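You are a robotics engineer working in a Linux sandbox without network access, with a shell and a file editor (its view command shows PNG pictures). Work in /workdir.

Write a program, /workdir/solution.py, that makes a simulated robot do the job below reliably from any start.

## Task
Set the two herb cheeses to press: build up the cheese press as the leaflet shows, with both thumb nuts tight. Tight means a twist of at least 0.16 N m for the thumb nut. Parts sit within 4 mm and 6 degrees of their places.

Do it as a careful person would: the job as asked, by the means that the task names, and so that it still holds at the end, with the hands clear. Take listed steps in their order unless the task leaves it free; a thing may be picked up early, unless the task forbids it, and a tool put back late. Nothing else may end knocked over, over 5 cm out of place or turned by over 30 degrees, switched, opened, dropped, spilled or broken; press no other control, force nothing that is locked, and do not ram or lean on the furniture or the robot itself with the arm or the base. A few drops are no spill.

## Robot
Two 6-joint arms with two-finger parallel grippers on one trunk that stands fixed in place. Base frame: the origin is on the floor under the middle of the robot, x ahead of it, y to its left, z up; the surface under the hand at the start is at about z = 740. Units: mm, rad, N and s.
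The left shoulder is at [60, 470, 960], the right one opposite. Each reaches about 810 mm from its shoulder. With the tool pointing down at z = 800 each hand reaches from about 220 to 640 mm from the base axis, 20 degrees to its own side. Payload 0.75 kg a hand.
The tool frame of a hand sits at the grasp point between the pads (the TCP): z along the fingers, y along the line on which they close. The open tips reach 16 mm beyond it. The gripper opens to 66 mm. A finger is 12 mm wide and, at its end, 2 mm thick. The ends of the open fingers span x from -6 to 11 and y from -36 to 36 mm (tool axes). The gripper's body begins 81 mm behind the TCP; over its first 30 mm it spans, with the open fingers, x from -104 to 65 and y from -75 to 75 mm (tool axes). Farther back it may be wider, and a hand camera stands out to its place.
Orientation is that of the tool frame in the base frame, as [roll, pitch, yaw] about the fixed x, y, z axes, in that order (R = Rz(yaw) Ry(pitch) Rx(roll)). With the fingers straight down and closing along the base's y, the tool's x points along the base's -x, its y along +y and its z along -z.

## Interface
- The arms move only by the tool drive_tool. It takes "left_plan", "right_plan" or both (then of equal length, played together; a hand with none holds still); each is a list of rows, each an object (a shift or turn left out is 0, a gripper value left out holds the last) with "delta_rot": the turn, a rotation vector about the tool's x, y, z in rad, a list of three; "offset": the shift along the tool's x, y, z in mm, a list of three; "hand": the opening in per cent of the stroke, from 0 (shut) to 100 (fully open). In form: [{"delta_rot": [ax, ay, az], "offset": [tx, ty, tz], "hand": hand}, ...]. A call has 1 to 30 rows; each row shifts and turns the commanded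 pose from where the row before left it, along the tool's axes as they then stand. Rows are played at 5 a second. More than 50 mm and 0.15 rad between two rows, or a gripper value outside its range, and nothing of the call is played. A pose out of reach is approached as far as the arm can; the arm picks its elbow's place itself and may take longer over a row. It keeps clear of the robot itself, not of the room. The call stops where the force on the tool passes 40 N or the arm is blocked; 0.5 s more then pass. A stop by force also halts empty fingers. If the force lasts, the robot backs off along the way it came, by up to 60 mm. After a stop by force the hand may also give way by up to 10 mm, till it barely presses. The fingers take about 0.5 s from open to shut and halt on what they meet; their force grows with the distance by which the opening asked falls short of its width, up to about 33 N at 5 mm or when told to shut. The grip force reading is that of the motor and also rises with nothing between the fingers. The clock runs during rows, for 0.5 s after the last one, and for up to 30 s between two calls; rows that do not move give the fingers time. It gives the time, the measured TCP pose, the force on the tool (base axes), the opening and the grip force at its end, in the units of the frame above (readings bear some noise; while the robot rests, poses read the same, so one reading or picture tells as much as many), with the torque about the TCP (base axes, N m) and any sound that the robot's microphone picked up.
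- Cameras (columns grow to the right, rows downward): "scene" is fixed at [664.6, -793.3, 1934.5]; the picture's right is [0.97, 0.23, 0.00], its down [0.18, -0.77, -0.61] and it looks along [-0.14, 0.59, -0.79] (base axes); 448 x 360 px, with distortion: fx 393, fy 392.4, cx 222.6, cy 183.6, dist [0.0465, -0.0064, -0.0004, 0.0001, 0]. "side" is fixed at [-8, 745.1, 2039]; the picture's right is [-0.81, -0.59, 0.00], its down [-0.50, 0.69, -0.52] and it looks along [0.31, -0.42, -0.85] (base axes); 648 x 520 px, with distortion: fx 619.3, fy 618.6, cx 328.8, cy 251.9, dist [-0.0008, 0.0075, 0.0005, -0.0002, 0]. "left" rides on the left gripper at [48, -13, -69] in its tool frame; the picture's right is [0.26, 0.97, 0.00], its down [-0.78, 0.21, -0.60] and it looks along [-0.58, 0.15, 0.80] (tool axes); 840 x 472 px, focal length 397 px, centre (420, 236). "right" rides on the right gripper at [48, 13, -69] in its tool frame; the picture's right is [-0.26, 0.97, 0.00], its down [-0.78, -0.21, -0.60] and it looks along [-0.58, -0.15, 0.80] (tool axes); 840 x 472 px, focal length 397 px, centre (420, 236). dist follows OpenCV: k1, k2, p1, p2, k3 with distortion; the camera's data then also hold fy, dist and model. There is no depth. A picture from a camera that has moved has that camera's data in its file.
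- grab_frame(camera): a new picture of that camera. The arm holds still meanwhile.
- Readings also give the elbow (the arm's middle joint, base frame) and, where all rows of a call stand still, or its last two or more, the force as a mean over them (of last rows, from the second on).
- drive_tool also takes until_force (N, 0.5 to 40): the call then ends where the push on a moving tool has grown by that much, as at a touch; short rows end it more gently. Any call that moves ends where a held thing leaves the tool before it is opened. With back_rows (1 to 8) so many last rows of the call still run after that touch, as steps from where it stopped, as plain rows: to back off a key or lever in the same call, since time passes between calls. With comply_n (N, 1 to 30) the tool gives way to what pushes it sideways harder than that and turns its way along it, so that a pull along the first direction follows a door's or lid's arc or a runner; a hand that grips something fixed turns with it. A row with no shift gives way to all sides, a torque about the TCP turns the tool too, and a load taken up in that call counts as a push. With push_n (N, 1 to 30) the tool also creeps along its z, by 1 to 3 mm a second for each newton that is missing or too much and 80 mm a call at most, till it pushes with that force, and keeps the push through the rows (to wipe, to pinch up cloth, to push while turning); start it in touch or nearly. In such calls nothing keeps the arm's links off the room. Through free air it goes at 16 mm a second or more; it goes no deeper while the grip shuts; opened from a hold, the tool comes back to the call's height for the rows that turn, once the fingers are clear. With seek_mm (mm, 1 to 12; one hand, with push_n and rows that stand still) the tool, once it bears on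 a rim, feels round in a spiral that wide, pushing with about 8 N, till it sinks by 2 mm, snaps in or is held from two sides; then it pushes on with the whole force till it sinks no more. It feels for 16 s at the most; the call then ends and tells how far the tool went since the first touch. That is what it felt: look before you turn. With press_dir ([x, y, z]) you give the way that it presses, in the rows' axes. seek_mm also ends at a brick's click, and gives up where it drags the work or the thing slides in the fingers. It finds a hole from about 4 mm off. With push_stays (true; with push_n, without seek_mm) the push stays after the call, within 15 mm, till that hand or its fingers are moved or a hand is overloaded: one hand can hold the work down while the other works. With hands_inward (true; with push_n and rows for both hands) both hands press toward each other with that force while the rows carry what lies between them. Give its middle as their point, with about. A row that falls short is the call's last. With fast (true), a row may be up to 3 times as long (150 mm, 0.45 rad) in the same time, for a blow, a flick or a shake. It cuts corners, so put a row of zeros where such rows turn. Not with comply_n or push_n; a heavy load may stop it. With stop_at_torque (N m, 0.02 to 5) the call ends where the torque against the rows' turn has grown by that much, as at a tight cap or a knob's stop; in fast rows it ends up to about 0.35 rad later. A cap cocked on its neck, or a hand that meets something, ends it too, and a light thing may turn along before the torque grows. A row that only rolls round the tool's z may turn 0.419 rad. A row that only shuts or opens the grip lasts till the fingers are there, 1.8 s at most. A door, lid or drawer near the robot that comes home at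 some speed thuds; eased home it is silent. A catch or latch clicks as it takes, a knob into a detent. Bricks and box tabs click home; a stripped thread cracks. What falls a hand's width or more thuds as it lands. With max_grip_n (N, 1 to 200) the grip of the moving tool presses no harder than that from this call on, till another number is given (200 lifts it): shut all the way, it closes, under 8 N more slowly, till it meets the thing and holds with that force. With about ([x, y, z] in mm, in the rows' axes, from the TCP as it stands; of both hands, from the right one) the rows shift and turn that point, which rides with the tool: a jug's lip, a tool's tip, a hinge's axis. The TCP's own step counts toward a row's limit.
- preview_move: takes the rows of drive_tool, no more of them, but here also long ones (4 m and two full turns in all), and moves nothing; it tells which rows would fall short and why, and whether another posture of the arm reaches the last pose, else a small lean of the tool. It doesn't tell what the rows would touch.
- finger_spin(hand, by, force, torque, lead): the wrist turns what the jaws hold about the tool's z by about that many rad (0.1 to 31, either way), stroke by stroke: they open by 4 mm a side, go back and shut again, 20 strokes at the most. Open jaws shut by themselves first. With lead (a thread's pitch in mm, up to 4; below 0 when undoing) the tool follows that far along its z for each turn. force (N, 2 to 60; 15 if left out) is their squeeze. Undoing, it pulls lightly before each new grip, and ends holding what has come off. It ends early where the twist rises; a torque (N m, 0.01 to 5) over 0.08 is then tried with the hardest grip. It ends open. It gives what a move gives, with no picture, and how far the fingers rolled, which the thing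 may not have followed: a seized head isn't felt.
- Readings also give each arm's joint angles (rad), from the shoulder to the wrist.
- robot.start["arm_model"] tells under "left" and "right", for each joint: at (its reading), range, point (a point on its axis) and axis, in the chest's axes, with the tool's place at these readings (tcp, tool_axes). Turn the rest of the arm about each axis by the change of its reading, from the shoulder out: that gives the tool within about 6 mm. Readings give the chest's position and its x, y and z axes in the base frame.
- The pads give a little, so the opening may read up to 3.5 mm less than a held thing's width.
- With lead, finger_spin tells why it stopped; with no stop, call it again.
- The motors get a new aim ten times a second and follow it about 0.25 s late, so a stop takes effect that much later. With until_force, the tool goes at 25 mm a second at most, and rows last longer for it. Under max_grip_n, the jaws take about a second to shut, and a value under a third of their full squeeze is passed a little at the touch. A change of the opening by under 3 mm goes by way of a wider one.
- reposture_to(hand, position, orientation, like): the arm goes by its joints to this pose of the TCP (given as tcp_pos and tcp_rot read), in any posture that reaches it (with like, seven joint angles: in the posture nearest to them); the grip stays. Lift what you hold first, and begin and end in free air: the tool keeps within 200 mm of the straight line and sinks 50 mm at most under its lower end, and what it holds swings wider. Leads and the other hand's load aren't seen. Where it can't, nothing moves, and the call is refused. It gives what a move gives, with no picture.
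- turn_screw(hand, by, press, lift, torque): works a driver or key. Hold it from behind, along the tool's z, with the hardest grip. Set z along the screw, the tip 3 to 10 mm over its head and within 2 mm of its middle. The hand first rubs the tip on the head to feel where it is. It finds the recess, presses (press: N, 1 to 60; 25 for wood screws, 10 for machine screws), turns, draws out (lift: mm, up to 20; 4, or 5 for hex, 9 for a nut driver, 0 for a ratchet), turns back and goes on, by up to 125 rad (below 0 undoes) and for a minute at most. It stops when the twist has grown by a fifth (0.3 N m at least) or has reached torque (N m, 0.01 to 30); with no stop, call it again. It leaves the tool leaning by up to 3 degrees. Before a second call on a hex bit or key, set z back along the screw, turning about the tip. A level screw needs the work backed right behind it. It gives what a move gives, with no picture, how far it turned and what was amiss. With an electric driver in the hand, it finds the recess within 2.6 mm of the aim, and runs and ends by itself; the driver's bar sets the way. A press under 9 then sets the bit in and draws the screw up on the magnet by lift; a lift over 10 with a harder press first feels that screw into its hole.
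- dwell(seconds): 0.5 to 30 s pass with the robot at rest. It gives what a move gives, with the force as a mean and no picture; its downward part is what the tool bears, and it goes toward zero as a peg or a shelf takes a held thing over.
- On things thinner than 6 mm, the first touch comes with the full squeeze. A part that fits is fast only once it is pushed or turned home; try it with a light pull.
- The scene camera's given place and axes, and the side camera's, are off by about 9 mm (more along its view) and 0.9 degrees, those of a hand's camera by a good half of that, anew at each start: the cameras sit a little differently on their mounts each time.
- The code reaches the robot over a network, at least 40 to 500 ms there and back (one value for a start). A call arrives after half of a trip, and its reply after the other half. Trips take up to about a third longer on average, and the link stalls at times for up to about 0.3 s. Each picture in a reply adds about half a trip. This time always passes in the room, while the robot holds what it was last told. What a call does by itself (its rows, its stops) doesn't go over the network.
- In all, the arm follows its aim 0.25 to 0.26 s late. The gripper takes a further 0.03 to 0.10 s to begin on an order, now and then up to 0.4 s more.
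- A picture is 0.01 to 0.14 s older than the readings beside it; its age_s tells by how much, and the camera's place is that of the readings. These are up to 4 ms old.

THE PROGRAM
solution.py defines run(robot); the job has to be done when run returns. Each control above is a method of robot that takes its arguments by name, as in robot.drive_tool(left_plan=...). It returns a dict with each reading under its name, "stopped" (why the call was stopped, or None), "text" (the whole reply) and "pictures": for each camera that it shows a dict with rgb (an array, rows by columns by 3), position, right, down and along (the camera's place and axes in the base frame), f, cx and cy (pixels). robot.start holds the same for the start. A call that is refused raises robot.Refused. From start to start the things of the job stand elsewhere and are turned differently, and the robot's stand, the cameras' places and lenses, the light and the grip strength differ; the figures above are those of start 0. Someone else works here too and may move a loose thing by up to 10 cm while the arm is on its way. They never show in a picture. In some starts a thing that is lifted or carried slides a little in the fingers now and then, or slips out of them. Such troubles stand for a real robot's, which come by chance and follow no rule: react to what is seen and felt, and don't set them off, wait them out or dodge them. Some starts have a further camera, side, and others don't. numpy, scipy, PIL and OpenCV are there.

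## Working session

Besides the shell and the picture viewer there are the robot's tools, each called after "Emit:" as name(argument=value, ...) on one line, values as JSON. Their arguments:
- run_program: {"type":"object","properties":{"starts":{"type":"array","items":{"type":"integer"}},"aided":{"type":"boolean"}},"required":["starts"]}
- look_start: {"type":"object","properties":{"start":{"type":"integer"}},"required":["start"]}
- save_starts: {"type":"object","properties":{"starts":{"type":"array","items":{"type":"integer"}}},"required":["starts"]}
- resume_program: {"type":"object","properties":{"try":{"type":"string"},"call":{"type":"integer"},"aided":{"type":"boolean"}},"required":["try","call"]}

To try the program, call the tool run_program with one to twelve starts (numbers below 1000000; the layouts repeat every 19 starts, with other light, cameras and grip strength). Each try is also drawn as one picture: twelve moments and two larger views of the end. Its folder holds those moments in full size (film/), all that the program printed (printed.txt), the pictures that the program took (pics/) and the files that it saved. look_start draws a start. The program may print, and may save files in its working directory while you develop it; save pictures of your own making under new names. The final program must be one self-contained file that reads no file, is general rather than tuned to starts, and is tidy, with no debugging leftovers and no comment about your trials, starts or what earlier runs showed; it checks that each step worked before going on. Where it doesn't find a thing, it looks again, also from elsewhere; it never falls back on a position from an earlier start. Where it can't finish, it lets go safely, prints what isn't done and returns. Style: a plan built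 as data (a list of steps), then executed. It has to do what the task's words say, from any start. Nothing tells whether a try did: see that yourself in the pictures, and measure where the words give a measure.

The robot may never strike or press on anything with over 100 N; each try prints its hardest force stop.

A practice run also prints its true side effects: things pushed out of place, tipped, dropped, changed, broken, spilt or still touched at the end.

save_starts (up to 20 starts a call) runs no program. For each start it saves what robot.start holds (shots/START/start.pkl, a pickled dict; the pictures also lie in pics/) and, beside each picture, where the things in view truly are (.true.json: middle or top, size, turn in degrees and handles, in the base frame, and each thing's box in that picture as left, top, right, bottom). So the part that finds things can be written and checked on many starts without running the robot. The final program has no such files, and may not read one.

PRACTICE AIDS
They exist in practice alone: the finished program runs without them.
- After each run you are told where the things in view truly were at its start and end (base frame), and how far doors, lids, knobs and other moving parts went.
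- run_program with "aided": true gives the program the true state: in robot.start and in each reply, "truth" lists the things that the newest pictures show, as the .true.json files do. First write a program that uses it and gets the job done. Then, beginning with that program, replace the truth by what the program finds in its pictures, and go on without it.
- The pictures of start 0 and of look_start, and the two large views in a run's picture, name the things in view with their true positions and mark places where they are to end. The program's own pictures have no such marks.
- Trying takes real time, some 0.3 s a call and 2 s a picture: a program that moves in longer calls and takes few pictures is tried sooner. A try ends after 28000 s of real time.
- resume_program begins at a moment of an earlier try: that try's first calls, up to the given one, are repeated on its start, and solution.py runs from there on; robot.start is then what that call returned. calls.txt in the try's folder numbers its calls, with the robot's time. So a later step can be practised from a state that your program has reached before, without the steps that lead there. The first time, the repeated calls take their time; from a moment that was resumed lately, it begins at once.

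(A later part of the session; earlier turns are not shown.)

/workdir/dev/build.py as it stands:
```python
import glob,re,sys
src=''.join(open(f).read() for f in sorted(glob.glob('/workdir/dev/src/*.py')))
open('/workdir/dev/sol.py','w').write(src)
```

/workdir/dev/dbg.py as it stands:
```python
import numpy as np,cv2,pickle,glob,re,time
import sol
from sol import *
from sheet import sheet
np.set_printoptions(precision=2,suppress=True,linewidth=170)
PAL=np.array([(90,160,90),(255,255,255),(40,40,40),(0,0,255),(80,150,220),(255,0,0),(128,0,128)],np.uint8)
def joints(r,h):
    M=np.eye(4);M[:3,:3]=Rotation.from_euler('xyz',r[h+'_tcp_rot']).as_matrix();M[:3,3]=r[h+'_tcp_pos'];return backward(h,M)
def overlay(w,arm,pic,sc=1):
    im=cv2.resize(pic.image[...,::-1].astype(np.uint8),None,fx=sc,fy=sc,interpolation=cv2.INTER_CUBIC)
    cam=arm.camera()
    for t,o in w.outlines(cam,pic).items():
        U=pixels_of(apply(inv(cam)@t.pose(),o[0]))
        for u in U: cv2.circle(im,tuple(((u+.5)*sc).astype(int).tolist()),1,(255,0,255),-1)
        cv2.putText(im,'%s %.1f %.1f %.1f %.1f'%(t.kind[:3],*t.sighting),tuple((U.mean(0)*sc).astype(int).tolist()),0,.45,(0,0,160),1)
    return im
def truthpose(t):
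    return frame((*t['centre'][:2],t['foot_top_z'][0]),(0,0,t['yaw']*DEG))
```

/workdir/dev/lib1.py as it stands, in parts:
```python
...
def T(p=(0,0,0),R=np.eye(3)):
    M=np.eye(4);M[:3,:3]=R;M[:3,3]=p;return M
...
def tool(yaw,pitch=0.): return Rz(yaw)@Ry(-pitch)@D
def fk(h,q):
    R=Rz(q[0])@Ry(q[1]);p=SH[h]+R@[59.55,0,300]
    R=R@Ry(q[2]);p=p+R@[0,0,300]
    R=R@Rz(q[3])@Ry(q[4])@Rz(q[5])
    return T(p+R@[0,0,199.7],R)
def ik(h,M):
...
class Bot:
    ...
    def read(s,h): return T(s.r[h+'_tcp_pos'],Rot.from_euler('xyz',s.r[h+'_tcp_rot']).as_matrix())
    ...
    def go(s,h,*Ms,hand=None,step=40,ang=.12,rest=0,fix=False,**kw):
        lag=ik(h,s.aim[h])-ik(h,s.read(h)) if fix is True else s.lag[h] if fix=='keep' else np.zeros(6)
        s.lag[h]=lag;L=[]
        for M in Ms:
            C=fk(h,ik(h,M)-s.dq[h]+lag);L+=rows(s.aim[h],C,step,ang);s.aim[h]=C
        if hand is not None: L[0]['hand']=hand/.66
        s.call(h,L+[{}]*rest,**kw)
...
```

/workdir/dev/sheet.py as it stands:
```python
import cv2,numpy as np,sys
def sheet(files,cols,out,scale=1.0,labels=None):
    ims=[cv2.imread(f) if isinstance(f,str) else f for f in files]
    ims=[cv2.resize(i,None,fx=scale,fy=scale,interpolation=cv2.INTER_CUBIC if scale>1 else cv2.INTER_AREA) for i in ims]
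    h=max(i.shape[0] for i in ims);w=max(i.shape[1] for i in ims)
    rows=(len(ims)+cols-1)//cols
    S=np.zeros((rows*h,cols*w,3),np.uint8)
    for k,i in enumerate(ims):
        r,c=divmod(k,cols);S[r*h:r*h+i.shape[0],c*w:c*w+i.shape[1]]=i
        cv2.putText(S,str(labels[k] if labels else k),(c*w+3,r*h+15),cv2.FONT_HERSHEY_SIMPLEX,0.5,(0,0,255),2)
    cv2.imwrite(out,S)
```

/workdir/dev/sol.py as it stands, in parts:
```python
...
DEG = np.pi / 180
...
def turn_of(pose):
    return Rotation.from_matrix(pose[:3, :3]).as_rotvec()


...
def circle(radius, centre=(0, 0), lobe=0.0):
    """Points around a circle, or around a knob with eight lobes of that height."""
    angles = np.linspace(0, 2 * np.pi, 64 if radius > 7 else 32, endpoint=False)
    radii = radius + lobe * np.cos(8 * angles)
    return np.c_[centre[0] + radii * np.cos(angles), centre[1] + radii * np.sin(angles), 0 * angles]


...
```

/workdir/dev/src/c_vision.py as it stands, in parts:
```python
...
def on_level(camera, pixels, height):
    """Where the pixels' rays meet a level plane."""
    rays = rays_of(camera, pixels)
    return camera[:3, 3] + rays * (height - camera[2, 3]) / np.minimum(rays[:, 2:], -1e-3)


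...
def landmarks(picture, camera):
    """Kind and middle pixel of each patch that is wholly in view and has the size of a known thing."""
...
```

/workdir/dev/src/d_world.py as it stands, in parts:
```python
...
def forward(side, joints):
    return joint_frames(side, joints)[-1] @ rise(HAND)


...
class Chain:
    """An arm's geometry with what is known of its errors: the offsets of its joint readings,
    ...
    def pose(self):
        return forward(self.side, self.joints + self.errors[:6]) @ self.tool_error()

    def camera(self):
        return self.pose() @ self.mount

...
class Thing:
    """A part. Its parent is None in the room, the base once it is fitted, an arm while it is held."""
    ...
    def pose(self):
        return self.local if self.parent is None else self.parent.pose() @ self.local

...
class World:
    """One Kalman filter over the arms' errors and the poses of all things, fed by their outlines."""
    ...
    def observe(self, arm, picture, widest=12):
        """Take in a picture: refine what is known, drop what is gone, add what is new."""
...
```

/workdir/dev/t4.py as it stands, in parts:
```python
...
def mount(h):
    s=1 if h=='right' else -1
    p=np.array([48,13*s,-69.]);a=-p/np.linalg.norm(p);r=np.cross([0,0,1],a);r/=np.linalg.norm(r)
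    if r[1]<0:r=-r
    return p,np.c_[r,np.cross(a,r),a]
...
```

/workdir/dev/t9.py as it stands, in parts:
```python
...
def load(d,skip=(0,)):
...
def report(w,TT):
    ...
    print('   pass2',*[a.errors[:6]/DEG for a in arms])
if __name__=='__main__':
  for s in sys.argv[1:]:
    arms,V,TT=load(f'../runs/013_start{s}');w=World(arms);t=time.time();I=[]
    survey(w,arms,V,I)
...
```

```bash
cd /workdir/dev; python build.py; cat > /tmp/a.py <<'E'
import pickle,numpy as np,sys
sys.path.insert(0,'/workdir/dev')
from dbg import *
for s in range(19):
    r=pickle.load(open(f'/workdir/shots/{s}/start.pkl','rb'))
    if s==0: print(r.keys()); print(r['arm_model'])
    out=[]
    for h in('left','right'):
        q=np.array(r[h+'_joint angles'])
        out.append(joints(r,h)-np.delete(q,2))
    print(s,r.get('chest position'),np.array(r['arm_model']['left']['joints'][0]['point']) if 'joints' in r['arm_model']['left'] else '',*[o*1000 for o in out])
E
python /tmp/a.py; cat lib1.py
```

```text
dict_keys(['stopped', 'text', 't', 'left_tcp_pos', 'left_tcp_rot', 'left_ft_force', 'left_ft_torque', 'left_opening', 'left_grasp_force', 'left_joint angles', 'left_elbow', 'right_tcp_pos', 'right_tcp_rot', 'right_ft_force', 'right_ft_torque', 'right_opening', 'right_grasp_force', 'right_joint angles', 'right_elbow', 'chest position', 'chest axes', 'pictures', 'arm_model'])
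{'left': {'at': [1.04737, 0.2138, 0.00017, 1.28386, 0.00035, 1.66644, 1.04266], 'range': [[-3.05433, 3.05433], [-1.81514, 1.22173], [0.0, 0.0], [0.03491, 3.10669], [-3.05433, 3.05433], [-1.8326, 2.19911], [-3.05433, 3.05433]], 'point': [[60.0, 470.0, -48.0], [60.0, 470.0, 0.0], [60.0, 470.0, 0.0], [120.9, 364.5, 280.5], [220.6, 191.7, 295.2], [270.5, 105.4, 302.5], [269.3, 107.4, 197.7]], 'axis': [[0.0, 0.0, -1.0], [0.8661, 0.4999, 0.0], [0.0, 0.0, 0.0], [0.8661, 0.4999, 0.0], [-0.4986, 0.8638, -0.0731], [0.8661, 0.4999, -0.0003], [0.0115, -0.0193, 0.9997]], 'slides': [False, False, False, False, False, False, False], 'tcp': [268.3, 109.2, 102.8], 'tool_axes': [[-0.9999, 0.0039, 0.0107], [0.0041, 0.9998, 0.0193], [-0.0107, 0.0193, -0.9998]]}, 'right': {'at': [0.74142, 0.26128, 0.0, 1.42628, 0.00087, 1.47777, 0.73653], 'range': [[-3.05433, 3.05433], [-1.81514, 1.22173], [0.0, 0.0], [0.03491, 3.10669], [-3.05433, 3.05433], [-1.8326, 2.19911], [-3.05433, 3.05433]], 'point': [[60.0, -470.0, -48.1], [60.0, -470.0, 0.0], [60.0, -470.0, 0.0], [159.6, -378.8, 274.4], [306.1, -244.7, 251.1], [379.3, -177.6, 239.5], [377.4, -179.2, 134.8]], 'axis': [[0.0, 0.0, 1.0], [-0.6753, 0.7376, 0.0], [0.0, 0.0, 0.0], [-0.6753, 0.7376, 0.0], [0.7325, 0.6707, -0.1165], [-0.6752, 0.7376, 0.0009], [-0.0181, -0.0154, -0.9997]], 'slides': [False, False, False, False, False, False, False], 'tcp': [375.8, -180.7, 39.8], 'tool_axes': [[-0.9998, -0.0038, 0.0174], [-0.0041, 0.9999, -0.0154], [-0.0173, -0.0154, -0.9997]]}}
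0 [-0.0, 0.1, 960.1]  [-2094.88     0.18    -0.92     1.21    -0.7  -2086.09] [-0.82 -1.28  0.89 -0.11 -0.95  0.47]
1 [-0.0, -0.2, 960.0]  [-2112.35     0.75    -0.31     0.15    -0.37 -2104.62] [ 0.35 -0.69  1.48 -0.68 -2.13 -0.36]
2 [-0.0, -0.0, 959.9]  [-2132.48     0.96    -0.2      3.63     0.33 -2127.63] [-0.68 -1.07  2.13 -1.16 -1.39  0.84]
3 [0.0, 0.0, 960.0]  [-2066.64    -1.08     3.14    -3.95    -2.46 -2056.45] [ 0.13 -0.7   0.69 -1.64 -1.05  0.46]
4 [0.0, 0.0, 960.0]  [-2003.81     0.77    -2.17    -3.13     1.04 -1992.14] [-0.84 -1.76  2.82  0.58 -2.79 -0.12]
5 [0.1, 0.1, 960.2]  [-1902.56     0.9     -0.4     -3.06    -0.45 -1889.89] [-1.88  0.07 -0.4   1.09 -0.34 -0.37]
6 [-0.2, 0.0, 960.0]  [-1878.06     0.63     0.38     0.36    -0.33 -1869.3 ] [-0.86  0.58 -1.1   0.54 -0.34  1.62]
7 [0.0, -0.0, 959.9]  [-1951.48     1.23    -1.11    -4.09    -0.32 -1935.63] [-0.38  0.33  1.4  -0.85 -0.63  2.46]
8 [-0.1, -0.1, 960.1]  [1061.45   -1.48    0.47    8.16   -1.32 1054.6 ] [-0.94 -0.2   0.58  0.9  -2.05  0.41]
9 [0.2, 0.0, 960.0]  [-2051.7     -2.1      3.89    -3.18    -1.32 -2039.19] [ 1.38 -0.82  2.25  1.03 -2.26  2.01]
10 [0.1, -0.1, 959.9]  [-1975.32    -0.63    -1.09    -2.25     0.22 -1966.58] [-1.04 -0.41  0.6   2.08 -2.04  0.32]
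11 [0.2, 0.1, 959.9]  [-1812.59    -0.48     0.8     -2.14    -0.25 -1806.87] [ 0.7   1.41 -1.08  0.08  0.13  0.04]
12 [-0.1, -0.0, 959.9]  [-2199.27    -1.81     1.63     0.54    -1.34 -2189.46] [ 0.82 -0.93  0.49 -0.27 -1.73  1.22]
13 [-0.0, -0.0, 960.2]  [-2129.96    -0.11     0.94    -3.45     0.85 -2122.58] [ 0.51 -1.3   0.76 -0.73 -0.2  -0.15]
14 [-0.0, 0.0, 960.0]  [-1953.76    -1.06     1.7     -2.55    -1.97 -1945.09] [-1.08  0.82  0.05 -0.34 -0.97  1.27]
15 [0.0, -0.0, 960.1]  [-1852.7      0.06     1.57    -0.53    -1.56 -1844.01] [-1.22  0.96 -0.4   0.01 -0.79  1.11]
16 [0.1, 0.1, 960.1]  [-2031.      -0.88     2.47    -0.89    -2.11 -2020.37] [ 1.4  -0.92 -0.16 -0.46 -0.96 -0.23]
17 [-0.1, 0.1, 959.9]  [-1770.93    -1.27     0.38    -2.95    -1.58 -1767.31] [ 1.5  -1.59  0.47 -1.19 -1.35  3.8 ]
18 [0.1, 0.0, 960.0]  [-2126.27    -1.03     0.22     0.49    -0.25 -2118.49] [-0.1  -0.09  1.53 -2.09 -2.65  1.1 ]
import numpy as np, pickle
from scipy.spatial.transform import Rotation as Rot
np.set_printoptions(precision=2,suppress=True,linewidth=170)
inv=np.linalg.inv
def rv(v): return Rot.from_rotvec(v).as_matrix()
def Rz(a): return rv([0,0,a])
def Ry(a): return rv([0,a,0])
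def Rx(a): return rv([a,0,0])
def T(p=(0,0,0),R=np.eye(3)):
    M=np.eye(4);M[:3,:3]=R;M[:3,3]=p;return M
def up(z): return T((0,0,z))
SH={'left':np.array([60,470,960.]),'right':np.array([60,-470,960.])}
SG={'left':-1,'right':1}
D=np.diag([-1.,1,-1])
def tool(yaw,pitch=0.): return Rz(yaw)@Ry(-pitch)@D
def fk(h,q):
    R=Rz(q[0])@Ry(q[1]);p=SH[h]+R@[59.55,0,300]
    R=R@Ry(q[2]);p=p+R@[0,0,300]
    R=R@Rz(q[3])@Ry(q[4])@Rz(q[5])
    return T(p+R@[0,0,199.7],R)
def ik(h,M):
    p,R=M[:3,3],M[:3,:3];w=p-R[:,2]*199.7-SH[h]
    a=np.arctan2(w[1],w[0]);r=np.hypot(w[0],w[1]);d=np.linalg.norm(w)
    L1=np.hypot(59.55,300);o=np.arctan2(59.55,300)
    c=(d*d-L1*L1-9e4)/(2*L1*300)
    if abs(c)>1: print('UNREACH',d)
    e=np.arccos(np.clip(c,-1,1))
    q1=np.arctan2(r,w[2])-np.arctan2(300*np.sin(e),L1+300*np.cos(e))-o
    M=(Rz(a)@Ry(q1+e+o)).T@R
    return np.array([a,q1,e+o,np.arctan2(M[1,2],M[0,2]),np.arccos(np.clip(M[2,2],-1,1)),np.arctan2(M[2,1],-M[2,0])])
def rows(A,B,step=40,ang=0.12):
    w=Rot.from_matrix(A[:3,:3].T@B[:3,:3]).as_rotvec();d=B[:3,3]-A[:3,3]
    n=int(max(1,np.ceil(np.linalg.norm(d)/step),np.ceil(np.linalg.norm(w)/ang)))
    out=[];R=A[:3,:3]
    for i in range(n):
        out.append(dict(offset=(R.T@d/n).tolist(),delta_rot=(w/n).tolist()));R=R@rv(w/n)
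    return out
DQ={(11,'left'):[-1.57,-.73,.75,4.72,-1.04,.44],(11,'right'):[1.74,.44,-.5,-4.73,.87,-1.56],
    (4,'left'):[2.11,-.03,.5,-4.49,-2.06,2.72],(4,'right'):[.88,.5,-.49,-2.65,.62,-4.51],
    (0,'left'):[-.04,.12,-.24,-.03,.34,2.85],(0,'right'):[1.13,-.24,.34,-2.38,-1.35,-3.12]}
class Bot:
    def __init__(s,robot,start):
        s.robot=robot;s.r=robot.start;s.log=[];s.n=0
        s.dq={h:np.radians(DQ.get((start,h),[0]*6))*[SG[h],1,1,SG[h],1,SG[h]] for h in SH}
        s.aim={h:s.read(h) for h in SH};s.lag={h:np.zeros(6) for h in SH};s.truth={}
    def read(s,h): return T(s.r[h+'_tcp_pos'],Rot.from_euler('xyz',s.r[h+'_tcp_rot']).as_matrix())
    def pose(s,h): return fk(h,ik(h,s.read(h))+s.dq[h])
    def call(s,h,L,**kw):
        while L:
            s.r=s.robot.drive_tool(**{h+'_plan':L[:30]},**kw);L=L[30:];s.n+=1
            if s.extra() or s.r['stopped']: s.aim[h]=s.read(h);print('STOP',s.r['stopped']);break
    def extra(s):
        short=False
        for l in s.r['text'].split('\n'):
            k=l.split(':')[0]
            if not(k=='t' or k.startswith(('left_','right_','chest')) or 'joints allow' in k): print('   >>',l);short|='out of reach' in l
        return short
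    def go(s,h,*Ms,hand=None,step=40,ang=.12,rest=0,fix=False,**kw):
        lag=ik(h,s.aim[h])-ik(h,s.read(h)) if fix is True else s.lag[h] if fix=='keep' else np.zeros(6)
        s.lag[h]=lag;L=[]
        for M in Ms:
            C=fk(h,ik(h,M)-s.dq[h]+lag);L+=rows(s.aim[h],C,step,ang);s.aim[h]=C
        if hand is not None: L[0]['hand']=hand/.66
        s.call(h,L+[{}]*rest,**kw)
    def err(s,h,M):
        P=s.pose(h);return np.r_[P[:3,3]-M[:3,3],np.degrees(Rot.from_matrix(P[:3,:3]@M[:3,:3].T).as_rotvec())]
    def glide(s,h,M,zs,v=True):
        for z in zs:
            s.go(h,up(z)@M,step=4,rest=1,fix=True)
            if v: print('    z%+.0f'%z,s.err(h,up(z)@M),s.r[h+'_ft_force'])
    def hand(s,h,o,**kw):
        s.call(h,[{'hand':o/.66},{},{}],**kw);print('  hand',s.r[h+'_opening'],s.r[h+'_grasp_force'])
    def grab(s,c,tag='',show=None):
        g=s.robot.grab_frame(camera=c)
        s.log.append(dict(cam=c,tag=tag,pic=g['pictures'][c],truth=g.get('truth'),r={k:v for k,v in s.r.items() if k not in('pictures','truth','text')}))
        out=[]
        for t in g.get('truth') or []:
            if show and show in t['name']: print('  [%s]'%tag,t['name'],t['centre'],t['yaw'],t['tilt'],t['foot_top_z']);out.append(t)
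        return out
    def save(s,n='log.pkl'): pickle.dump(s.log,open(n,'wb'))
GP=np.array([3,0,13.])
def grip(p,yaw,pitch=0.):
    R=tool(yaw,pitch);return T(np.array(p,float)-R@GP,R)
def obj(x,y,z,yaw=0): return T((x,y,z),Rz(np.radians(yaw)))
def az(h,p): return np.arctan2(p[1]-SH[h][1],p[0]-SH[h][0])
def high(M,z): return up(z-M[2,3])@M
```

```bash
cd /workdir/dev; export OMP_NUM_THREADS=1; (python t9.py 0 3 4 7 10 > /tmp/o1 &  python t9.py 12 14 15 16 17 >/tmp/o2; wait); cat /tmp/o1 /tmp/o2
```

```text
   rough [-0.18  0.22  0.11  0.1  -0.33 -3.32] [ 0.66  0.32  0.05 -2.49 -1.46 -3.4 ]
   pass1 [ 0.32 -0.07 -0.12  0.02  0.25 -3.03] [ 0.96  0.23 -0.38 -2.32 -1.08 -3.51]
   pass2 [ 0.29 -0.03 -0.3   0.07  0.41 -3.01] [ 1.07  0.45 -0.62 -2.37 -1.   -3.39]
0 10.1s mean [3.5  2.96] sd [1.62 2.93] minev -0.3 ['MISS tray [377.0, 380.0, 751.0]']
   rough [ 0.31  0.45  0.16  0.71 -1.11 -0.94] [ 0.05 -0.1  -0.1   3.61  0.17  0.63]
   pass1 [-0.58  0.01  0.34  0.94 -0.78 -0.72] [-2.93  0.27  1.29  5.39  0.85  0.08]
   pass2 [-0.61  0.68 -0.44  0.8  -0.48 -0.93] [-2.72  0.27  2.06  4.86 -0.12 -0.63]
3 12.2s mean [-2.  -0.2] sd [2.41 3.77] minev 0.2 ['MISS nut [282.0, -265.0, 749.0]']
   rough [-1.37  0.15 -0.03  4.41 -1.58 -1.64] [ 1.21  0.15  0.13 -2.74  0.11 -4.6 ]
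   pass1 [-1.92  0.49 -0.36  4.37 -1.94 -2.14] [ 0.61  0.63 -0.72 -2.7   0.82 -4.53]
   pass2 [-1.9   0.55 -0.48  4.42 -1.8  -2.13] [ 0.61  0.85 -0.9  -2.68  0.86 -4.54]
4 10.2s mean [ 2.23 -2.49] sd [2.18 1.06] minev 1.9 []
   rough [-0.01  0.27  0.12  3.04 -0.23 -1.34] [-0.02 -0.03  0.34  6.87  2.49  1.93]
   pass1 [-0.06  0.28 -0.21  2.79  0.29 -1.23] [-0.94 -0.26 -0.15  7.15  2.91  1.78]
   pass2 [-0.1   0.07 -0.02  2.84  0.14 -1.18] [-1.02 -0.12 -0.36  7.13  2.97  1.87]
7 13.1s mean [-10.01  14.29] sd [0.93 1.75] minev 2.1 ['MISS base [516.0, -60.0, 830.0]', 'MISS tray [361.0, 275.0, 751.0]', 'MISS grid [536.0, 234.0, 757.0]', 'MISS bar [624.0, -285.0, 748.0]', 'MISS mould [658.0, 197.0, 770.0]', 'MISS cheese [431.0, -323.0, 771.0]', 'MISS follower [767.0, -441.0, 760.0]', 'MISS mould [547.0, 433.0, 770.0]', 'MISS cheese [376.0, -60.0, 763.0]', 'MISS spring [705.0, -322.0, 758.0]', 'MISS washer [563.0, -411.0, 743.0]', 'MISS nut [527.0, -303.0, 749.0]', 'EXTRA tray [337. 286.] -0.5', 'EXTRA follower [ 757. -420.] 1.0', 'EXTRA cheese [ 417. -308.] 3.0', 'EXTRA cheese [356. -45.] 3.4', 'EXTRA nut [ 514. -286.] 1.6', 'EXTRA bar [ 610. -266.] 2.8', 'EXTRA washer [ 552. -393.] 2.7', 'EXTRA spring [ 692. -302.] 2.3', 'EXTRA mould [634. 219.] 1.6', 'EXTRA grid [511. 251.] 0.2', 'EXTRA spring [480. 184.] 0.2']
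   rough [ 0.43  0.46  0.38  0.7   0.74 -0.96] [-0.76  0.22  0.05  2.11 -0.78 -2.48]
   pass1 [ 0.57 -0.24  0.61  0.74  1.29 -0.77] [-0.25 -0.13 -0.16  2.27 -0.4  -2.72]
   pass2 [ 0.47 -0.47  0.84  0.74  1.25 -0.86] [-0.3  -0.09 -0.22  2.35 -0.31 -2.75]
10 10.2s mean [0.46 5.15] sd [3.72 1.85] minev 0.1 []
   rough [-0.35  0.26 -0.21 -0.49 -3.24 -1.37] [ 0.03  0.09  0.12 -4.9   0.27  3.24]
   pass1 [-0.44  0.08 -0.28 -0.78 -2.79 -1.68] [ 0.94  0.22 -0.31 -5.09  0.7   3.38]
   pass2 [-0.54  0.1  -0.18 -0.75 -2.96 -1.81] [ 0.99  0.56 -0.72 -5.13  0.85  3.42]
12 11.5s mean [ 2.51 -7.22] sd [3.73 1.73] minev 1.1 []
   rough [-0.69  0.3   0.42  3.86  0.01 -2.33] [ 0.09  0.17 -0.07  1.6  -1.13 -0.24]
   pass1 [-0.76  0.25 -0.06  3.88  0.56 -2.52] [-0.06  0.07 -0.48  1.76 -0.61 -0.19]
   pass2 [-0.74 -0.01  0.31  3.93  0.27 -2.53] [-0.1   0.6  -1.02  1.81 -0.37 -0.24]
14 11.9s mean [3.26 5.08] sd [2.61 2.22] minev 0.5 []
   rough [-0.08  0.03  0.01  0.49 -1.28 -0.68] [-0.59  0.57  0.14 -0.74 -1.17 -2.4 ]
   pass1 [ 0.49  0.07  0.77  0.26 -2.23  0.76] [-0.12 -0.33  0.66  0.07 -1.37 -2.32]
   pass2 [-0.08 -0.42  1.19  0.46 -2.15 -0.12] [-0.18 -0.07 -0.17  0.21 -0.51 -2.58]
15 10.9s mean [ 3.09 -0.07] sd [1.12 1.8 ] minev 1.4 []
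   rough [-0.48  0.47  0.29  1.36 -0.35  0.12] [-0.28  0.46  0.26 -0.43 -0.58  1.23]
   pass1 [-0.2  -0.18  0.57  1.3   0.07  0.01] [ 0.47  0.13  0.01 -0.62 -0.51  1.28]
   pass2 [-0.23 -0.17  0.49  1.32  0.15 -0.01] [ 0.47  0.16 -0.02 -0.6  -0.49  1.28]
16 9.2s mean [-1.3   2.46] sd [1.76 0.93] minev 2.7 []
   rough [-0.19 -0.01  0.42 -0.69  1.13  1.07] [-0.14  0.51  0.31 -0.55  0.91  1.33]
   pass1 [ 0.93  0.08 -0.44 -0.89  1.71  2.16] [-0.13 -0.34  0.45 -0.6   0.65  1.38]
   pass2 [ 0.51  0.42 -0.76 -0.7   1.98  1.34] [ 0.07 -0.31  0.46 -0.63  0.63  1.32]
17 9.4s mean [-4.41 -0.43] sd [1.4 1.5] minev 0.7 []
```

```bash
cd /workdir/dev; cat > /tmp/a.py <<'E'
import pickle,numpy as np,sys
sys.path.insert(0,'/workdir/dev')
from dbg import *
for s in range(19):
    r=pickle.load(open(f'/workdir/shots/{s}/start.pkl','rb'))
    o=[]
    for c in('left','right'):
        p=r['pictures'][c]
        M=np.eye(4);M[:3,:3]=np.c_[p['right'],p['down'],p['along']];M[:3,3]=p['position']
        m=inv(forward(c,joints(r,c)))@M
        o.append(({k:v for k,v in p.items() if k not in('rgb','position','right','down','along','age_s')},m[:3,3],turn_of(m)/DEG))
    print(s,*o)
E
python /tmp/a.py
```

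```text
0 ({'f': 397.1, 'cx': 420.0, 'cy': 236.0}, array([ 46.45, -14.29, -70.43]), array([-31.08, -23.85,  72.43])) ({'f': 397.1, 'cx': 420.0, 'cy': 236.0}, array([ 48.11,  13.31, -68.31]), array([-25.62, -33.23, 100.75]))
1 ({'f': 397.1, 'cx': 420.0, 'cy': 236.0}, array([ 46.92, -14.1 , -70.08]), array([-31.16, -24.06,  72.39])) ({'f': 397.1, 'cx': 420.0, 'cy': 236.0}, array([ 47.86,  13.22, -68.49]), array([-25.65, -33.39, 100.82]))
2 ({'f': 397.1, 'cx': 420.0, 'cy': 236.0}, array([ 47.01, -14.1 , -70.37]), array([-31.2 , -23.98,  72.37])) ({'f': 397.1, 'cx': 420.0, 'cy': 236.0}, array([ 47.96,  13.22, -68.49]), array([-25.65, -33.32, 100.76]))
3 ({'f': 397.1, 'cx': 420.0, 'cy': 236.0}, array([ 48.91, -11.69, -70.26]), array([-31.24, -24.  ,  72.38])) ({'f': 397.1, 'cx': 420.0, 'cy': 236.0}, array([ 47.34,  12.38, -68.65]), array([-25.72, -33.37, 100.82]))
4 ({'f': 397.1, 'cx': 420.0, 'cy': 236.0}, array([ 49.03, -11.05, -70.25]), array([-31.09, -24.14,  72.53])) ({'f': 397.1, 'cx': 420.0, 'cy': 236.0}, array([ 47.18,  12.56, -68.57]), array([-25.61, -33.51, 100.79]))
5 ({'f': 397.1, 'cx': 420.0, 'cy': 236.0}, array([ 49.51, -13.14, -70.36]), array([-31.2 , -24.05,  72.4 ])) ({'f': 397.1, 'cx': 420.0, 'cy': 236.0}, array([ 47.46,  13.14, -68.55]), array([-25.77, -33.43, 100.76]))
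6 ({'f': 397.1, 'cx': 420.0, 'cy': 236.0}, array([ 46.44, -11.79, -70.1 ]), array([-31.2 , -24.01,  72.58])) ({'f': 397.1, 'cx': 420.0, 'cy': 236.0}, array([ 48.47,  12.45, -68.46]), array([-25.69, -33.31, 100.88]))
7 ({'f': 397.1, 'cx': 420.0, 'cy': 236.0}, array([ 48.45, -10.64, -70.36]), array([-31.11, -23.93,  72.43])) ({'f': 397.1, 'cx': 420.0, 'cy': 236.0}, array([ 47.4 ,  12.08, -68.52]), array([-25.68, -33.26, 100.71]))
8 ({'f': 397.1, 'cx': 420.0, 'cy': 236.0}, array([ 47.02, -14.17, -70.25]), array([-31.08, -23.92,  72.42])) ({'f': 397.1, 'cx': 420.0, 'cy': 236.0}, array([ 48.25,  13.58, -68.4 ]), array([-25.57, -33.41, 100.81]))
9 ({'f': 397.1, 'cx': 420.0, 'cy': 236.0}, array([ 46.5 , -13.51, -70.35]), array([-31.08, -23.92,  72.52])) ({'f': 397.1, 'cx': 420.0, 'cy': 236.0}, array([ 47.86,  12.76, -68.86]), array([-25.51, -33.35, 100.87]))
10 ({'f': 397.1, 'cx': 420.0, 'cy': 236.0}, array([ 49.23, -12.23, -69.98]), array([-31.19, -24.05,  72.46])) ({'f': 397.1, 'cx': 420.0, 'cy': 236.0}, array([ 47.49,  12.46, -68.77]), array([-25.67, -33.43, 100.78]))
11 ({'f': 397.1, 'cx': 420.0, 'cy': 236.0}, array([ 47.46, -10.94, -70.15]), array([-31.1 , -24.06,  72.41])) ({'f': 397.1, 'cx': 420.0, 'cy': 236.0}, array([ 47.87,  11.9 , -68.5 ]), array([-25.74, -33.47, 100.81]))
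12 ({'f': 397.1, 'cx': 420.0, 'cy': 236.0}, array([ 47.15, -14.02, -70.34]), array([-31.21, -24.01,  72.49])) ({'f': 397.1, 'cx': 420.0, 'cy': 236.0}, array([ 48.12,  13.22, -68.68]), array([-25.68, -33.4 , 100.86]))
13 ({'f': 397.1, 'cx': 420.0, 'cy': 236.0}, array([ 45.89, -12.26, -70.19]), array([-31.15, -23.91,  72.42])) ({'f': 397.1, 'cx': 420.0, 'cy': 236.0}, array([ 48.27,  12.71, -68.23]), array([-25.65, -33.27, 100.81]))
14 ({'f': 397.1, 'cx': 420.0, 'cy': 236.0}, array([ 46.85, -10.69, -70.47]), array([-31.14, -23.98,  72.42])) ({'f': 397.1, 'cx': 420.0, 'cy': 236.0}, array([ 48.28,  12.13, -68.32]), array([-25.69, -33.38, 100.74]))
15 ({'f': 397.1, 'cx': 420.0, 'cy': 236.0}, array([ 46.34, -13.22, -70.6 ]), array([-31.16, -24.02,  72.34])) ({'f': 397.1, 'cx': 420.0, 'cy': 236.0}, array([ 48.24,  12.78, -68.48]), array([-25.68, -33.47, 100.72]))
16 ({'f': 397.1, 'cx': 420.0, 'cy': 236.0}, array([ 46.1 , -13.01, -70.24]), array([-31.2 , -24.03,  72.36])) ({'f': 397.1, 'cx': 420.0, 'cy': 236.0}, array([ 48.13,  12.68, -68.34]), array([-25.62, -33.4 , 100.83]))
17 ({'f': 397.1, 'cx': 420.0, 'cy': 236.0}, array([ 49.56, -13.08, -70.33]), array([-31.03, -23.99,  72.44])) ({'f': 397.1, 'cx': 420.0, 'cy': 236.0}, array([ 47.1 ,  12.74, -68.55]), array([-25.61, -33.38, 100.67]))
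18 ({'f': 397.1, 'cx': 420.0, 'cy': 236.0}, array([ 49.12, -14.13, -70.27]), array([-31.17, -24.01,  72.45])) ({'f': 397.1, 'cx': 420.0, 'cy': 236.0}, array([ 44.43,  12.52, -64.8 ]), array([-25.64, -33.34, 100.86]))
```

```bash
cd /workdir/dev; export OMP_NUM_THREADS=1; python t9.py 7 >/dev/null; ls -la ../view/a.png
```

```text
-rw-r--r-- 1 agent agent 3180536 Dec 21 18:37 ../view/a.png
```

View /workdir/view/a.png

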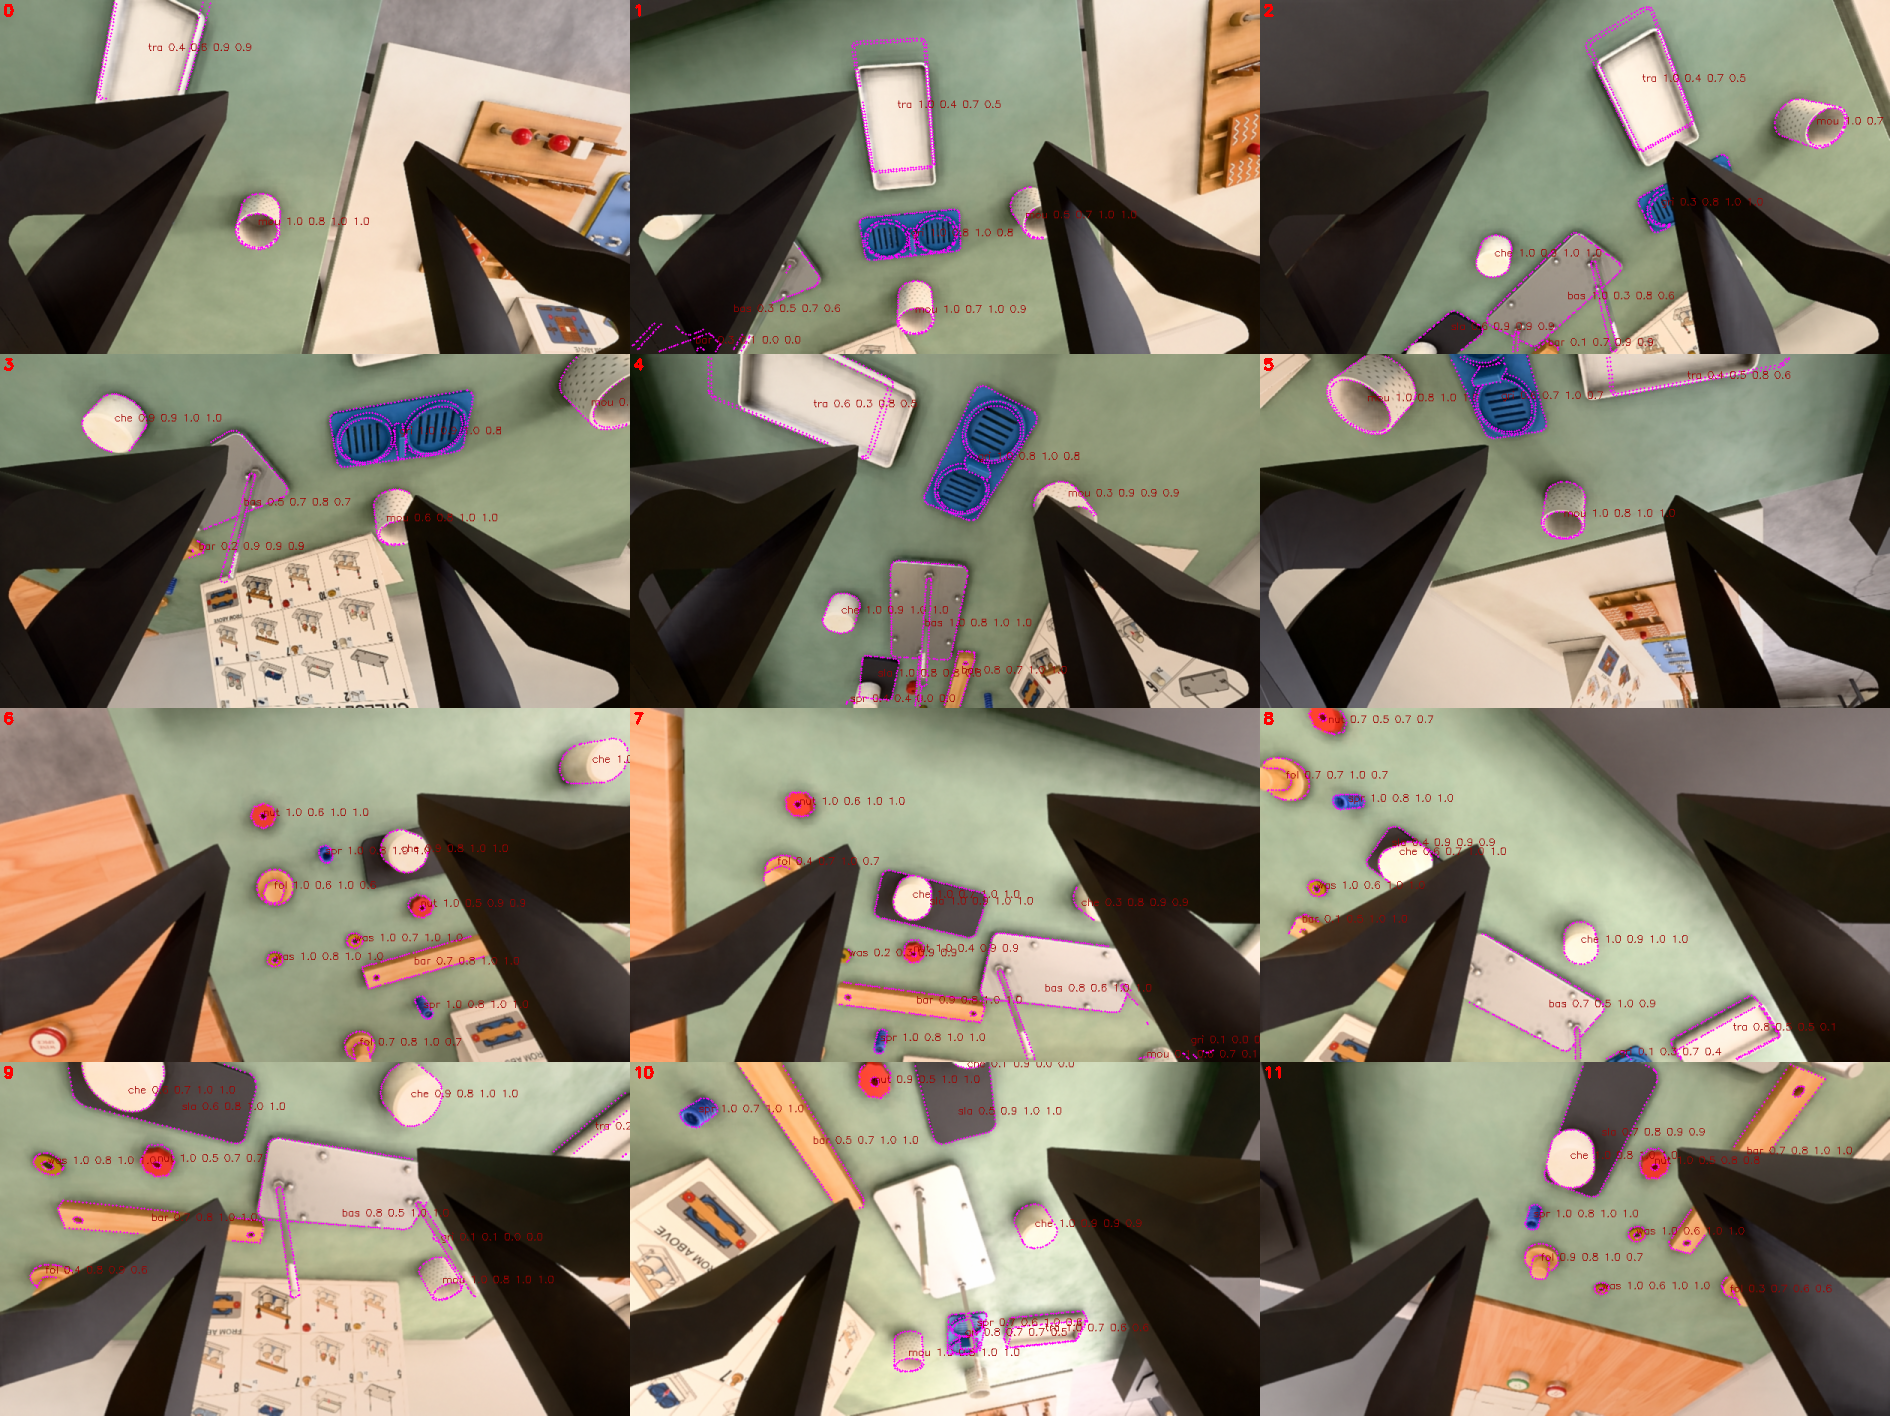

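```bash
cd /workdir/dev; cat > /tmp/a.py <<'E'
import pickle,numpy as np,sys
sys.path.insert(0,'/workdir/dev')
from dbg import *
w,arms,V,TT=pickle.load(open('/tmp/w7.pkl','rb'))
for t in sorted(TT,key=lambda t:t['name']): print(t['name'],t['centre'],t['yaw'])
for t in w.things: print(t.kind,t.pose()[:3,3],round(t.evidence,1))
print(np.sqrt(np.diag(w.covariance))[:36])
E
python /tmp/a.py; tail -20 ../runs/013_start7/printed.txt
```

```text
brass washer [564.0, -541.0, 743.0] 69.0
brass washer [563.0, -411.0, 743.0] 132.0
cheese mould [658.0, 197.0, 770.0] -160.0
cheese mould [547.0, 433.0, 770.0] 47.0
cheese press base [516.0, -60.0, 830.0] -86.0
draining grid [536.0, 234.0, 757.0] -104.0
herb cheese [431.0, -323.0, 771.0] 112.0
herb cheese [376.0, -60.0, 763.0] -13.0
press spring [413.0, -427.0, 758.0] -179.0
press spring [705.0, -322.0, 758.0] -50.0
pressing bar [624.0, -285.0, 748.0] -87.0
thumb nut [527.0, -303.0, 749.0] 67.0
thumb nut [344.0, -496.0, 749.0] -36.0
whey tray [361.0, 275.0, 751.0] 166.0
wooden follower [767.0, -441.0, 760.0] 108.0
wooden follower [447.0, -508.0, 760.0] -8.0
washer [ 555.29 -524.34  740.02] 2.6
follower [ 437.08 -494.08  740.21] 2.1
spring [ 401.67 -412.24  740.32] 4.5
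tray [336.95 286.22 739.98] -0.5
nut [ 333.92 -484.2   740.11] 2.6
follower [ 757.48 -419.82  739.95] 1.0
cheese [ 416.68 -308.22  748.73] 3.0
cheese [356.46 -45.28 740.12] 3.4
nut [ 513.88 -285.81  740.03] 1.6
bar [ 610.1  -266.33  740.08] 2.8
washer [ 551.73 -393.5   739.96] 2.7
spring [ 692.49 -301.74  740.  ] 2.3
slate [ 433.26 -279.41  739.97] 2.5
mould [634.43 219.05 740.  ] 1.6
grid [511.09 250.7  740.01] 0.2
spring [479.71 184.21 740.  ] 0.2
[0.   0.   0.01 0.   0.   0.01 0.42 0.5  0.94 0.   0.   0.01 0.37 0.37 0.35 0.   0.   0.   0.   0.   0.01 0.   0.   0.01 0.4  0.4  0.86 0.   0.   0.01 0.37 0.37 0.34
 0.   0.   0.  ]
```

```bash
cd /workdir/dev; cat > t12.py <<'E'
from t9 import *
from scipy.optimize import least_squares
def rough_truth(a,pics,TT):
    marks=[]
    for p in pics:
        a.joints=p.joints
        marks+=[(p,k,px) for k,px in landmarks(p,a.camera())]
    def res(x):
        out=[]
        for p,k,px in marks:
            c=[t['centre'][:2] for t in TT if t['name'].split()[-1]==k]
            if not c: continue
            g=on_level(forward(a.side,p.joints+x)@a.mount,px[None],TABLE+KINDS[k].prisms[0].middle[2])[0,:2]
            d=np.array(c)-g;out.append(d[norm(d,axis=1).argmin()]/3)
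        return np.r_[np.ravel(out),x/Chain.PRIOR[:6]]
    x=np.zeros(6)
    for f in(10,3,1): x=least_squares(res,x,loss='cauchy',f_scale=f).x
    a.errors=np.r_[x,np.zeros(12)]
if __name__=='__main__':
  for s in sys.argv[1:]:
    arms,V,TT=load(f'../runs/013_start{s}');w=World(arms);I=[]
    for a in arms: rough_truth(a,V[a],TT)
    r0=[a.errors[:6]/DEG for a in arms]
    for t in TT:
        k=t['name'].split()[-1]
        if k in KINDS and t['tilt']<2: w.put(Thing(k),truthpose(t),[.3,.3,.3,.002,.002,.3*DEG])
    w.discover=lambda *a:[]
    for it in range(2):
      w.covariance[:36,:36]+=np.diag(np.tile(Chain.PRIOR**2,2))*.1
      for a in arms:
        for p in V[a]:
            w.observe(a,p,12)
            if it: I.append(overlay(w,a,p))
    for a,r in zip(arms,r0): print(s,a.side[0],r,a.errors[:6]/DEG,a.errors[6:9],a.errors[9:12]/DEG,'mount',(a.mount-MOUNTS[a.side])[:3,3],turn_of(a.mount@inv(MOUNTS[a.side]))/DEG)
    print('   ',report(w,TT))
  sheet(I,3,'../view/a.png',.75)
E
export OMP_NUM_THREADS=1; (python t12.py 0 3 4 10 12 > /tmp/o1 &  python t12.py 14 15 16 17 7 >/tmp/o2; wait); cat /tmp/o1 /tmp/o2
```

```text
0 l [ 0.03 -0.02  0.6  -0.02 -0.36 -3.05] [-0.    0.09 -0.33  0.04  0.45 -3.03] [0.61 0.41 0.58] [0.14 0.07 0.01] mount [-6.17  3.18  8.76] [0.11 0.21 0.08]
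0 r [ 1.    0.13  0.18 -2.34 -1.28 -3.38] [ 1.13 -0.64  0.86 -2.33 -1.55 -3.12] [-0.13  0.54  0.33] [ 0.18 -0.05  0.  ] mount [-0.98 -3.19 -3.83] [ 0.3  -0.4   0.34]
    mean [0.08 0.01] sd [0.28 0.2 ] minev 1.2 ['MISS tray [377.0, 380.0, 751.0]']
3 l [-0.17  0.43  0.34  0.34 -1.18 -0.97] [-0.39  0.19  0.05  0.77 -0.72 -1.  ] [ 0.15 -1.45 -0.89] [-0.14  0.04 -0.  ] mount [-1.55  0.89  4.84] [ 0.39  0.03 -0.2 ]
3 r [-2.72  2.78  0.21  3.36  0.22 -0.97] [-4.19  2.22  1.53  3.57 -1.1  -2.86] [1.03 0.04 2.22] [ 0.07 -0.2  -0.01] mount [-3.77  4.63 -3.85] [-0.04 -0.15 -0.14]
14 l [-1.24  0.41  0.43  3.8  -0.36 -2.62] [-1.27  0.7  -0.72  3.87  0.71 -2.54] [-0.73  0.19 -0.68] [ 0.02  0.04 -0.  ] mount [ 0.8  -1.02  6.14] [ 0.12 -0.08  0.04]
14 r [-0.54 -0.14  0.13  1.95 -0.66 -0.11] [-0.46 -0.61  0.56  1.83 -0.83 -0.1 ] [ 1.1   0.13 -0.06] [ 0.07 -0.26  0.01] mount [ 0.5   0.02 -5.35] [-0.23 -0.37  0.73]
    mean [0.04 0.1 ] sd [0.17 0.14] minev 1.1 ['MISS base [497.0, -17.0, 830.0]']
15 l [-0.55 -0.9   2.48  0.44 -3.19 -0.68] [-0.4  -0.63  0.99  0.48 -1.65 -0.42] [ 0.3  -0.74  0.71] [-0.21 -0.03  0.  ] mount [ 0.13 -1.25  2.54] [-0.34  0.29  0.52]
15 r [-0.32  1.22  0.17 -0.47 -1.18 -2.49] [-0.05 -0.24  0.51  0.29 -0.88 -2.35] [-2.19 -4.35  8.23] [1.06 0.14 0.01] mount [-5.12 -1.84  3.1 ] [-0.55  0.09  0.96]
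    mean [ 0.07 -0.  ] sd [0.23 0.21] minev 1.0 []
16 l [-0.35  0.81  0.26  1.41 -0.53  0.17] [-0.33  0.39 -0.26  1.35  0.3   0.13] [-0.55  0.04 -0.18] [ 0.03 -0.16 -0.01] mount [ 5.41 -0.11 -1.83] [-0.11 -0.27  0.2 ]
16 r [ 0.24  0.49  0.12 -0.64 -0.71  1.38] [ 0.21  0.06  0.14 -0.61 -0.58  1.34] [ 0.64  0.99 -0.4 ] [ 0.15 -0.04 -0.  ] mount [-3.15 -2.46 -4.3 ] [ 0.29 -0.24 -0.02]
    mean [-0.05  0.01] sd [0.26 0.31] minev 2.5 ['MISS cheese [510.0, -279.0, 767.0]']
17 l [ 0.58  0.22  0.3  -0.63  0.8   1.02] [ 0.63  0.57 -0.66 -0.56  1.44  1.48] [-0.62  0.46 -0.5 ] [-0.12  0.03 -0.02] mount [-0.26 -5.01 -2.41] [ 0.11 -0.06 -0.3 ]
17 r [ 0.02  0.61 -0.2  -0.89  0.48  1.29] [-0.02  0.62 -0.76 -0.62  1.    1.22] [ 0.15  0.48 -0.4 ] [0.41 0.09 0.01] mount [-7.81 -1.65  8.46] [0.48 0.03 0.34]
    mean [-0.19  0.01] sd [0.21 0.23] minev 1.2 ['MISS cheese [559.0, -252.0, 767.0]']
7 l [-0.71  0.51  0.11  2.78 -0.29 -1.02] [-0.95  0.51 -0.45  2.89  0.36 -1.14] [ 0.04 -0.17 -0.95] [-0.16 -0.05 -0.  ] mount [ 1.68 -2.42 -7.22] [ 0.21 -0.28 -0.66]
7 r [-2.75  0.26 -0.05  6.37  2.01  1.21] [-3.38  0.78 -0.77  7.13  2.75  0.71] [-0.18 -3.7  -3.18] [ 0.09 -0.11 -0.02] mount [-1.32 -1.35 -3.87] [0.23 0.07 0.1 ]
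    mean [-0.01  0.12] sd [0.17 0.32] minev 0.9 ['MISS cheese [431.0, -323.0, 771.0]', 'MISS spring [413.0, -427.0, 758.0]', 'MISS washer [564.0, -541.0, 743.0]', 'MISS cheese [376.0, -60.0, 763.0]', 'MISS follower [447.0, -508.0, 760.0]', 'MISS washer [563.0, -411.0, 743.0]', 'MISS nut [527.0, -303.0, 749.0]', 'MISS nut [344.0, -496.0, 749.0]']
numpy/_core/fromnumeric.py:3860: RuntimeWarning: Mean of empty slice.
  return _methods._mean(a, axis=axis, dtype=dtype,
numpy/_core/_methods.py:144: RuntimeWarning: invalid value encountered in scalar divide
  ret = ret.dtype.type(ret / rcount)
Traceback (most recent call last):
  File "/workdir/dev/t12.py", line 35, in <module>
    print('   ',report(w,TT))
                ~~~~~~^^^^^^
  File "/workdir/dev/t9.py", line 23, in report
    return 'mean %s sd %s minev %.1f %s'%(np.mean(E,0)[:2],np.std(E,0)[:2],min(t.evidence for t in used),out)
                                          ~~~~~~~~~~~~^^^^
IndexError: invalid index to scalar variable.
```

```bash
cd /workdir; cat > solution.py <<'E'
import sys
sys.path.insert(0,'/workdir/dev')
from lib1 import *
def run(robot):
    b=Bot(robot,-1);h='right';out={}
    for name,M in (('a',T((480,-150,960),tool(0.6,0.0))),('b',T((600,-150,960),tool(0.5,0.4)))):
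        b.go(h,M,rest=2)
        q0=ik(h,M);L=[]
        seq=np.r_[np.arange(0,24,1.5),np.arange(24,-24,-1.5),np.arange(-24,24,1.5)]
        for s in seq:
            q=q0+s*1e-3*np.array([1,1,-1,1,1,1])
            b.go(h,fk(h,q))
            L.append(np.r_[ik(h,b.aim[h])-q0,ik(h,b.read(h))-q0])
        out[name]=np.array(L)
        L=[];rng=np.random.default_rng(0)
        for i in range(25):
            q=q0+rng.uniform(-8,8,6)*1e-3
            amp=np.array([9,14,14,10,10,10])*1e-3
            b.go(h,*[fk(h,q+amp*a) for a in (1.2,1.2,-1,-1,.8,.8,-.6,-.6,.4,.4,-.2,0)])
            L.append(np.r_[ik(h,b.aim[h])-q0,ik(h,b.read(h))-q0])
        out[name+'d']=np.array(L)
    pickle.dump(out,open('fr.pkl','wb'))
E
```

```text
(no output)
```

Emit:
run_program(starts=[8])

```text
start 8: the program ran to its end; ended at 346 s after 212 calls; force stops 0; side effects: none; picture: runs/014_start8/film.png
truly, at the start (base frame, mm): cheese press base middle [373.0, -13.0, 830.0], turned 47.0 degrees; whey tray middle [359.0, 313.0, 751.0], turned 4.0 degrees; draining grid middle [600.0, 244.0, 757.0], turned 16.0 degrees; pressing bar middle [671.0, -429.0, 748.0], turned -173.0 degrees; cheese mould middle [373.0, 441.0, 770.0], turned -70.0 degrees; herb cheese middle [492.0, -454.0, 763.0], turned -14.0 degrees; wooden follower middle [557.0, -176.0, 760.0], turned -84.0 degrees; press spring middle [534.0, -237.0, 758.0], turned 129.0 degrees; brass washer middle [535.0, -561.0, 743.0], turned 26.0 degrees; cheese mould middle [607.0, 397.0, 770.0], turned -58.0 degrees; herb cheese middle [605.0, -537.0, 763.0], turned 178.0 degrees; wooden follower middle [613.0, -76.0, 760.0], turned -156.0 degrees; press spring middle [574.0, -343.0, 758.0], turned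 113.0 degrees; brass washer middle [348.0, -349.0, 743.0], turned -177.0 degrees; thumb nut middle [297.0, -468.0, 749.0], turned 162.0 degrees; thumb nut middle [608.0, -255.0, 749.0], turned 62.0 degrees
truly, at the end (base frame, mm): cheese press base middle [373.0, -13.0, 830.0], turned 47.0 degrees; whey tray middle [359.0, 313.0, 751.0], turned 4.0 degrees; draining grid middle [600.0, 244.0, 757.0], turned 16.0 degrees; pressing bar middle [671.0, -429.0, 748.0], turned -173.0 degrees; cheese mould middle [373.0, 441.0, 770.0], turned -70.0 degrees; herb cheese middle [492.0, -454.0, 763.0], turned -14.0 degrees; wooden follower middle [557.0, -176.0, 760.0], turned -84.0 degrees; press spring middle [534.0, -237.0, 758.0], turned 129.0 degrees; brass washer middle [535.0, -561.0, 743.0], turned 26.0 degrees; cheese mould middle [607.0, 397.0, 770.0], turned -58.0 degrees; herb cheese middle [605.0, -537.0, 763.0], turned 178.0 degrees; wooden follower middle [613.0, -76.0, 760.0], turned -156.0 degrees; press spring middle [574.0, -343.0, 758.0], turned 113.0 degrees; brass washer middle [348.0, -349.0, 743.0], turned -177.0 degrees; thumb nut middle [297.0, -468.0, 749.0], turned 162.0 degrees; thumb nut middle [608.0, -255.0, 749.0], turned 62.0 degrees
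```

```bash
cd /workdir/dev; cat > /tmp/a.py <<'E'
import pickle,numpy as np,cv2
o=pickle.load(open('/workdir/runs/014_start8/fr.pkl','rb'))
im=np.full((4*260,6*260,3),255,np.uint8)
for r,k in enumerate(['a','ad','b','bd']):
    D=o[k]*1000
    for j in range(6):
        x0,y0=j*260+130,r*260+130
        cv2.line(im,(x0-120,y0),(x0+120,y0),(200,200,200));cv2.line(im,(x0,y0-120),(x0,y0+120),(200,200,200))
        sc=4.5
        P=np.c_[x0+D[:,j]*sc,y0-(D[:,6+j]-D[:,6+j].mean())*sc].astype(int)
        for p in P: cv2.circle(im,tuple(p.tolist()),2,(0,0,200),-1)
        if 'd' not in k: cv2.polylines(im,[P.astype(np.int32)],False,(200,0,0))
        lag=D[:,j]-D[:,6+j]
        cv2.putText(im,'%s q%d lag %.1f sd %.1f'%(k,j,lag.mean(),lag.std()),(x0-120,y0-110),0,.5,(0,0,0))
cv2.imwrite('/workdir/view/a.png',im)
E
python /tmp/a.py
```

```text
(no output)
```

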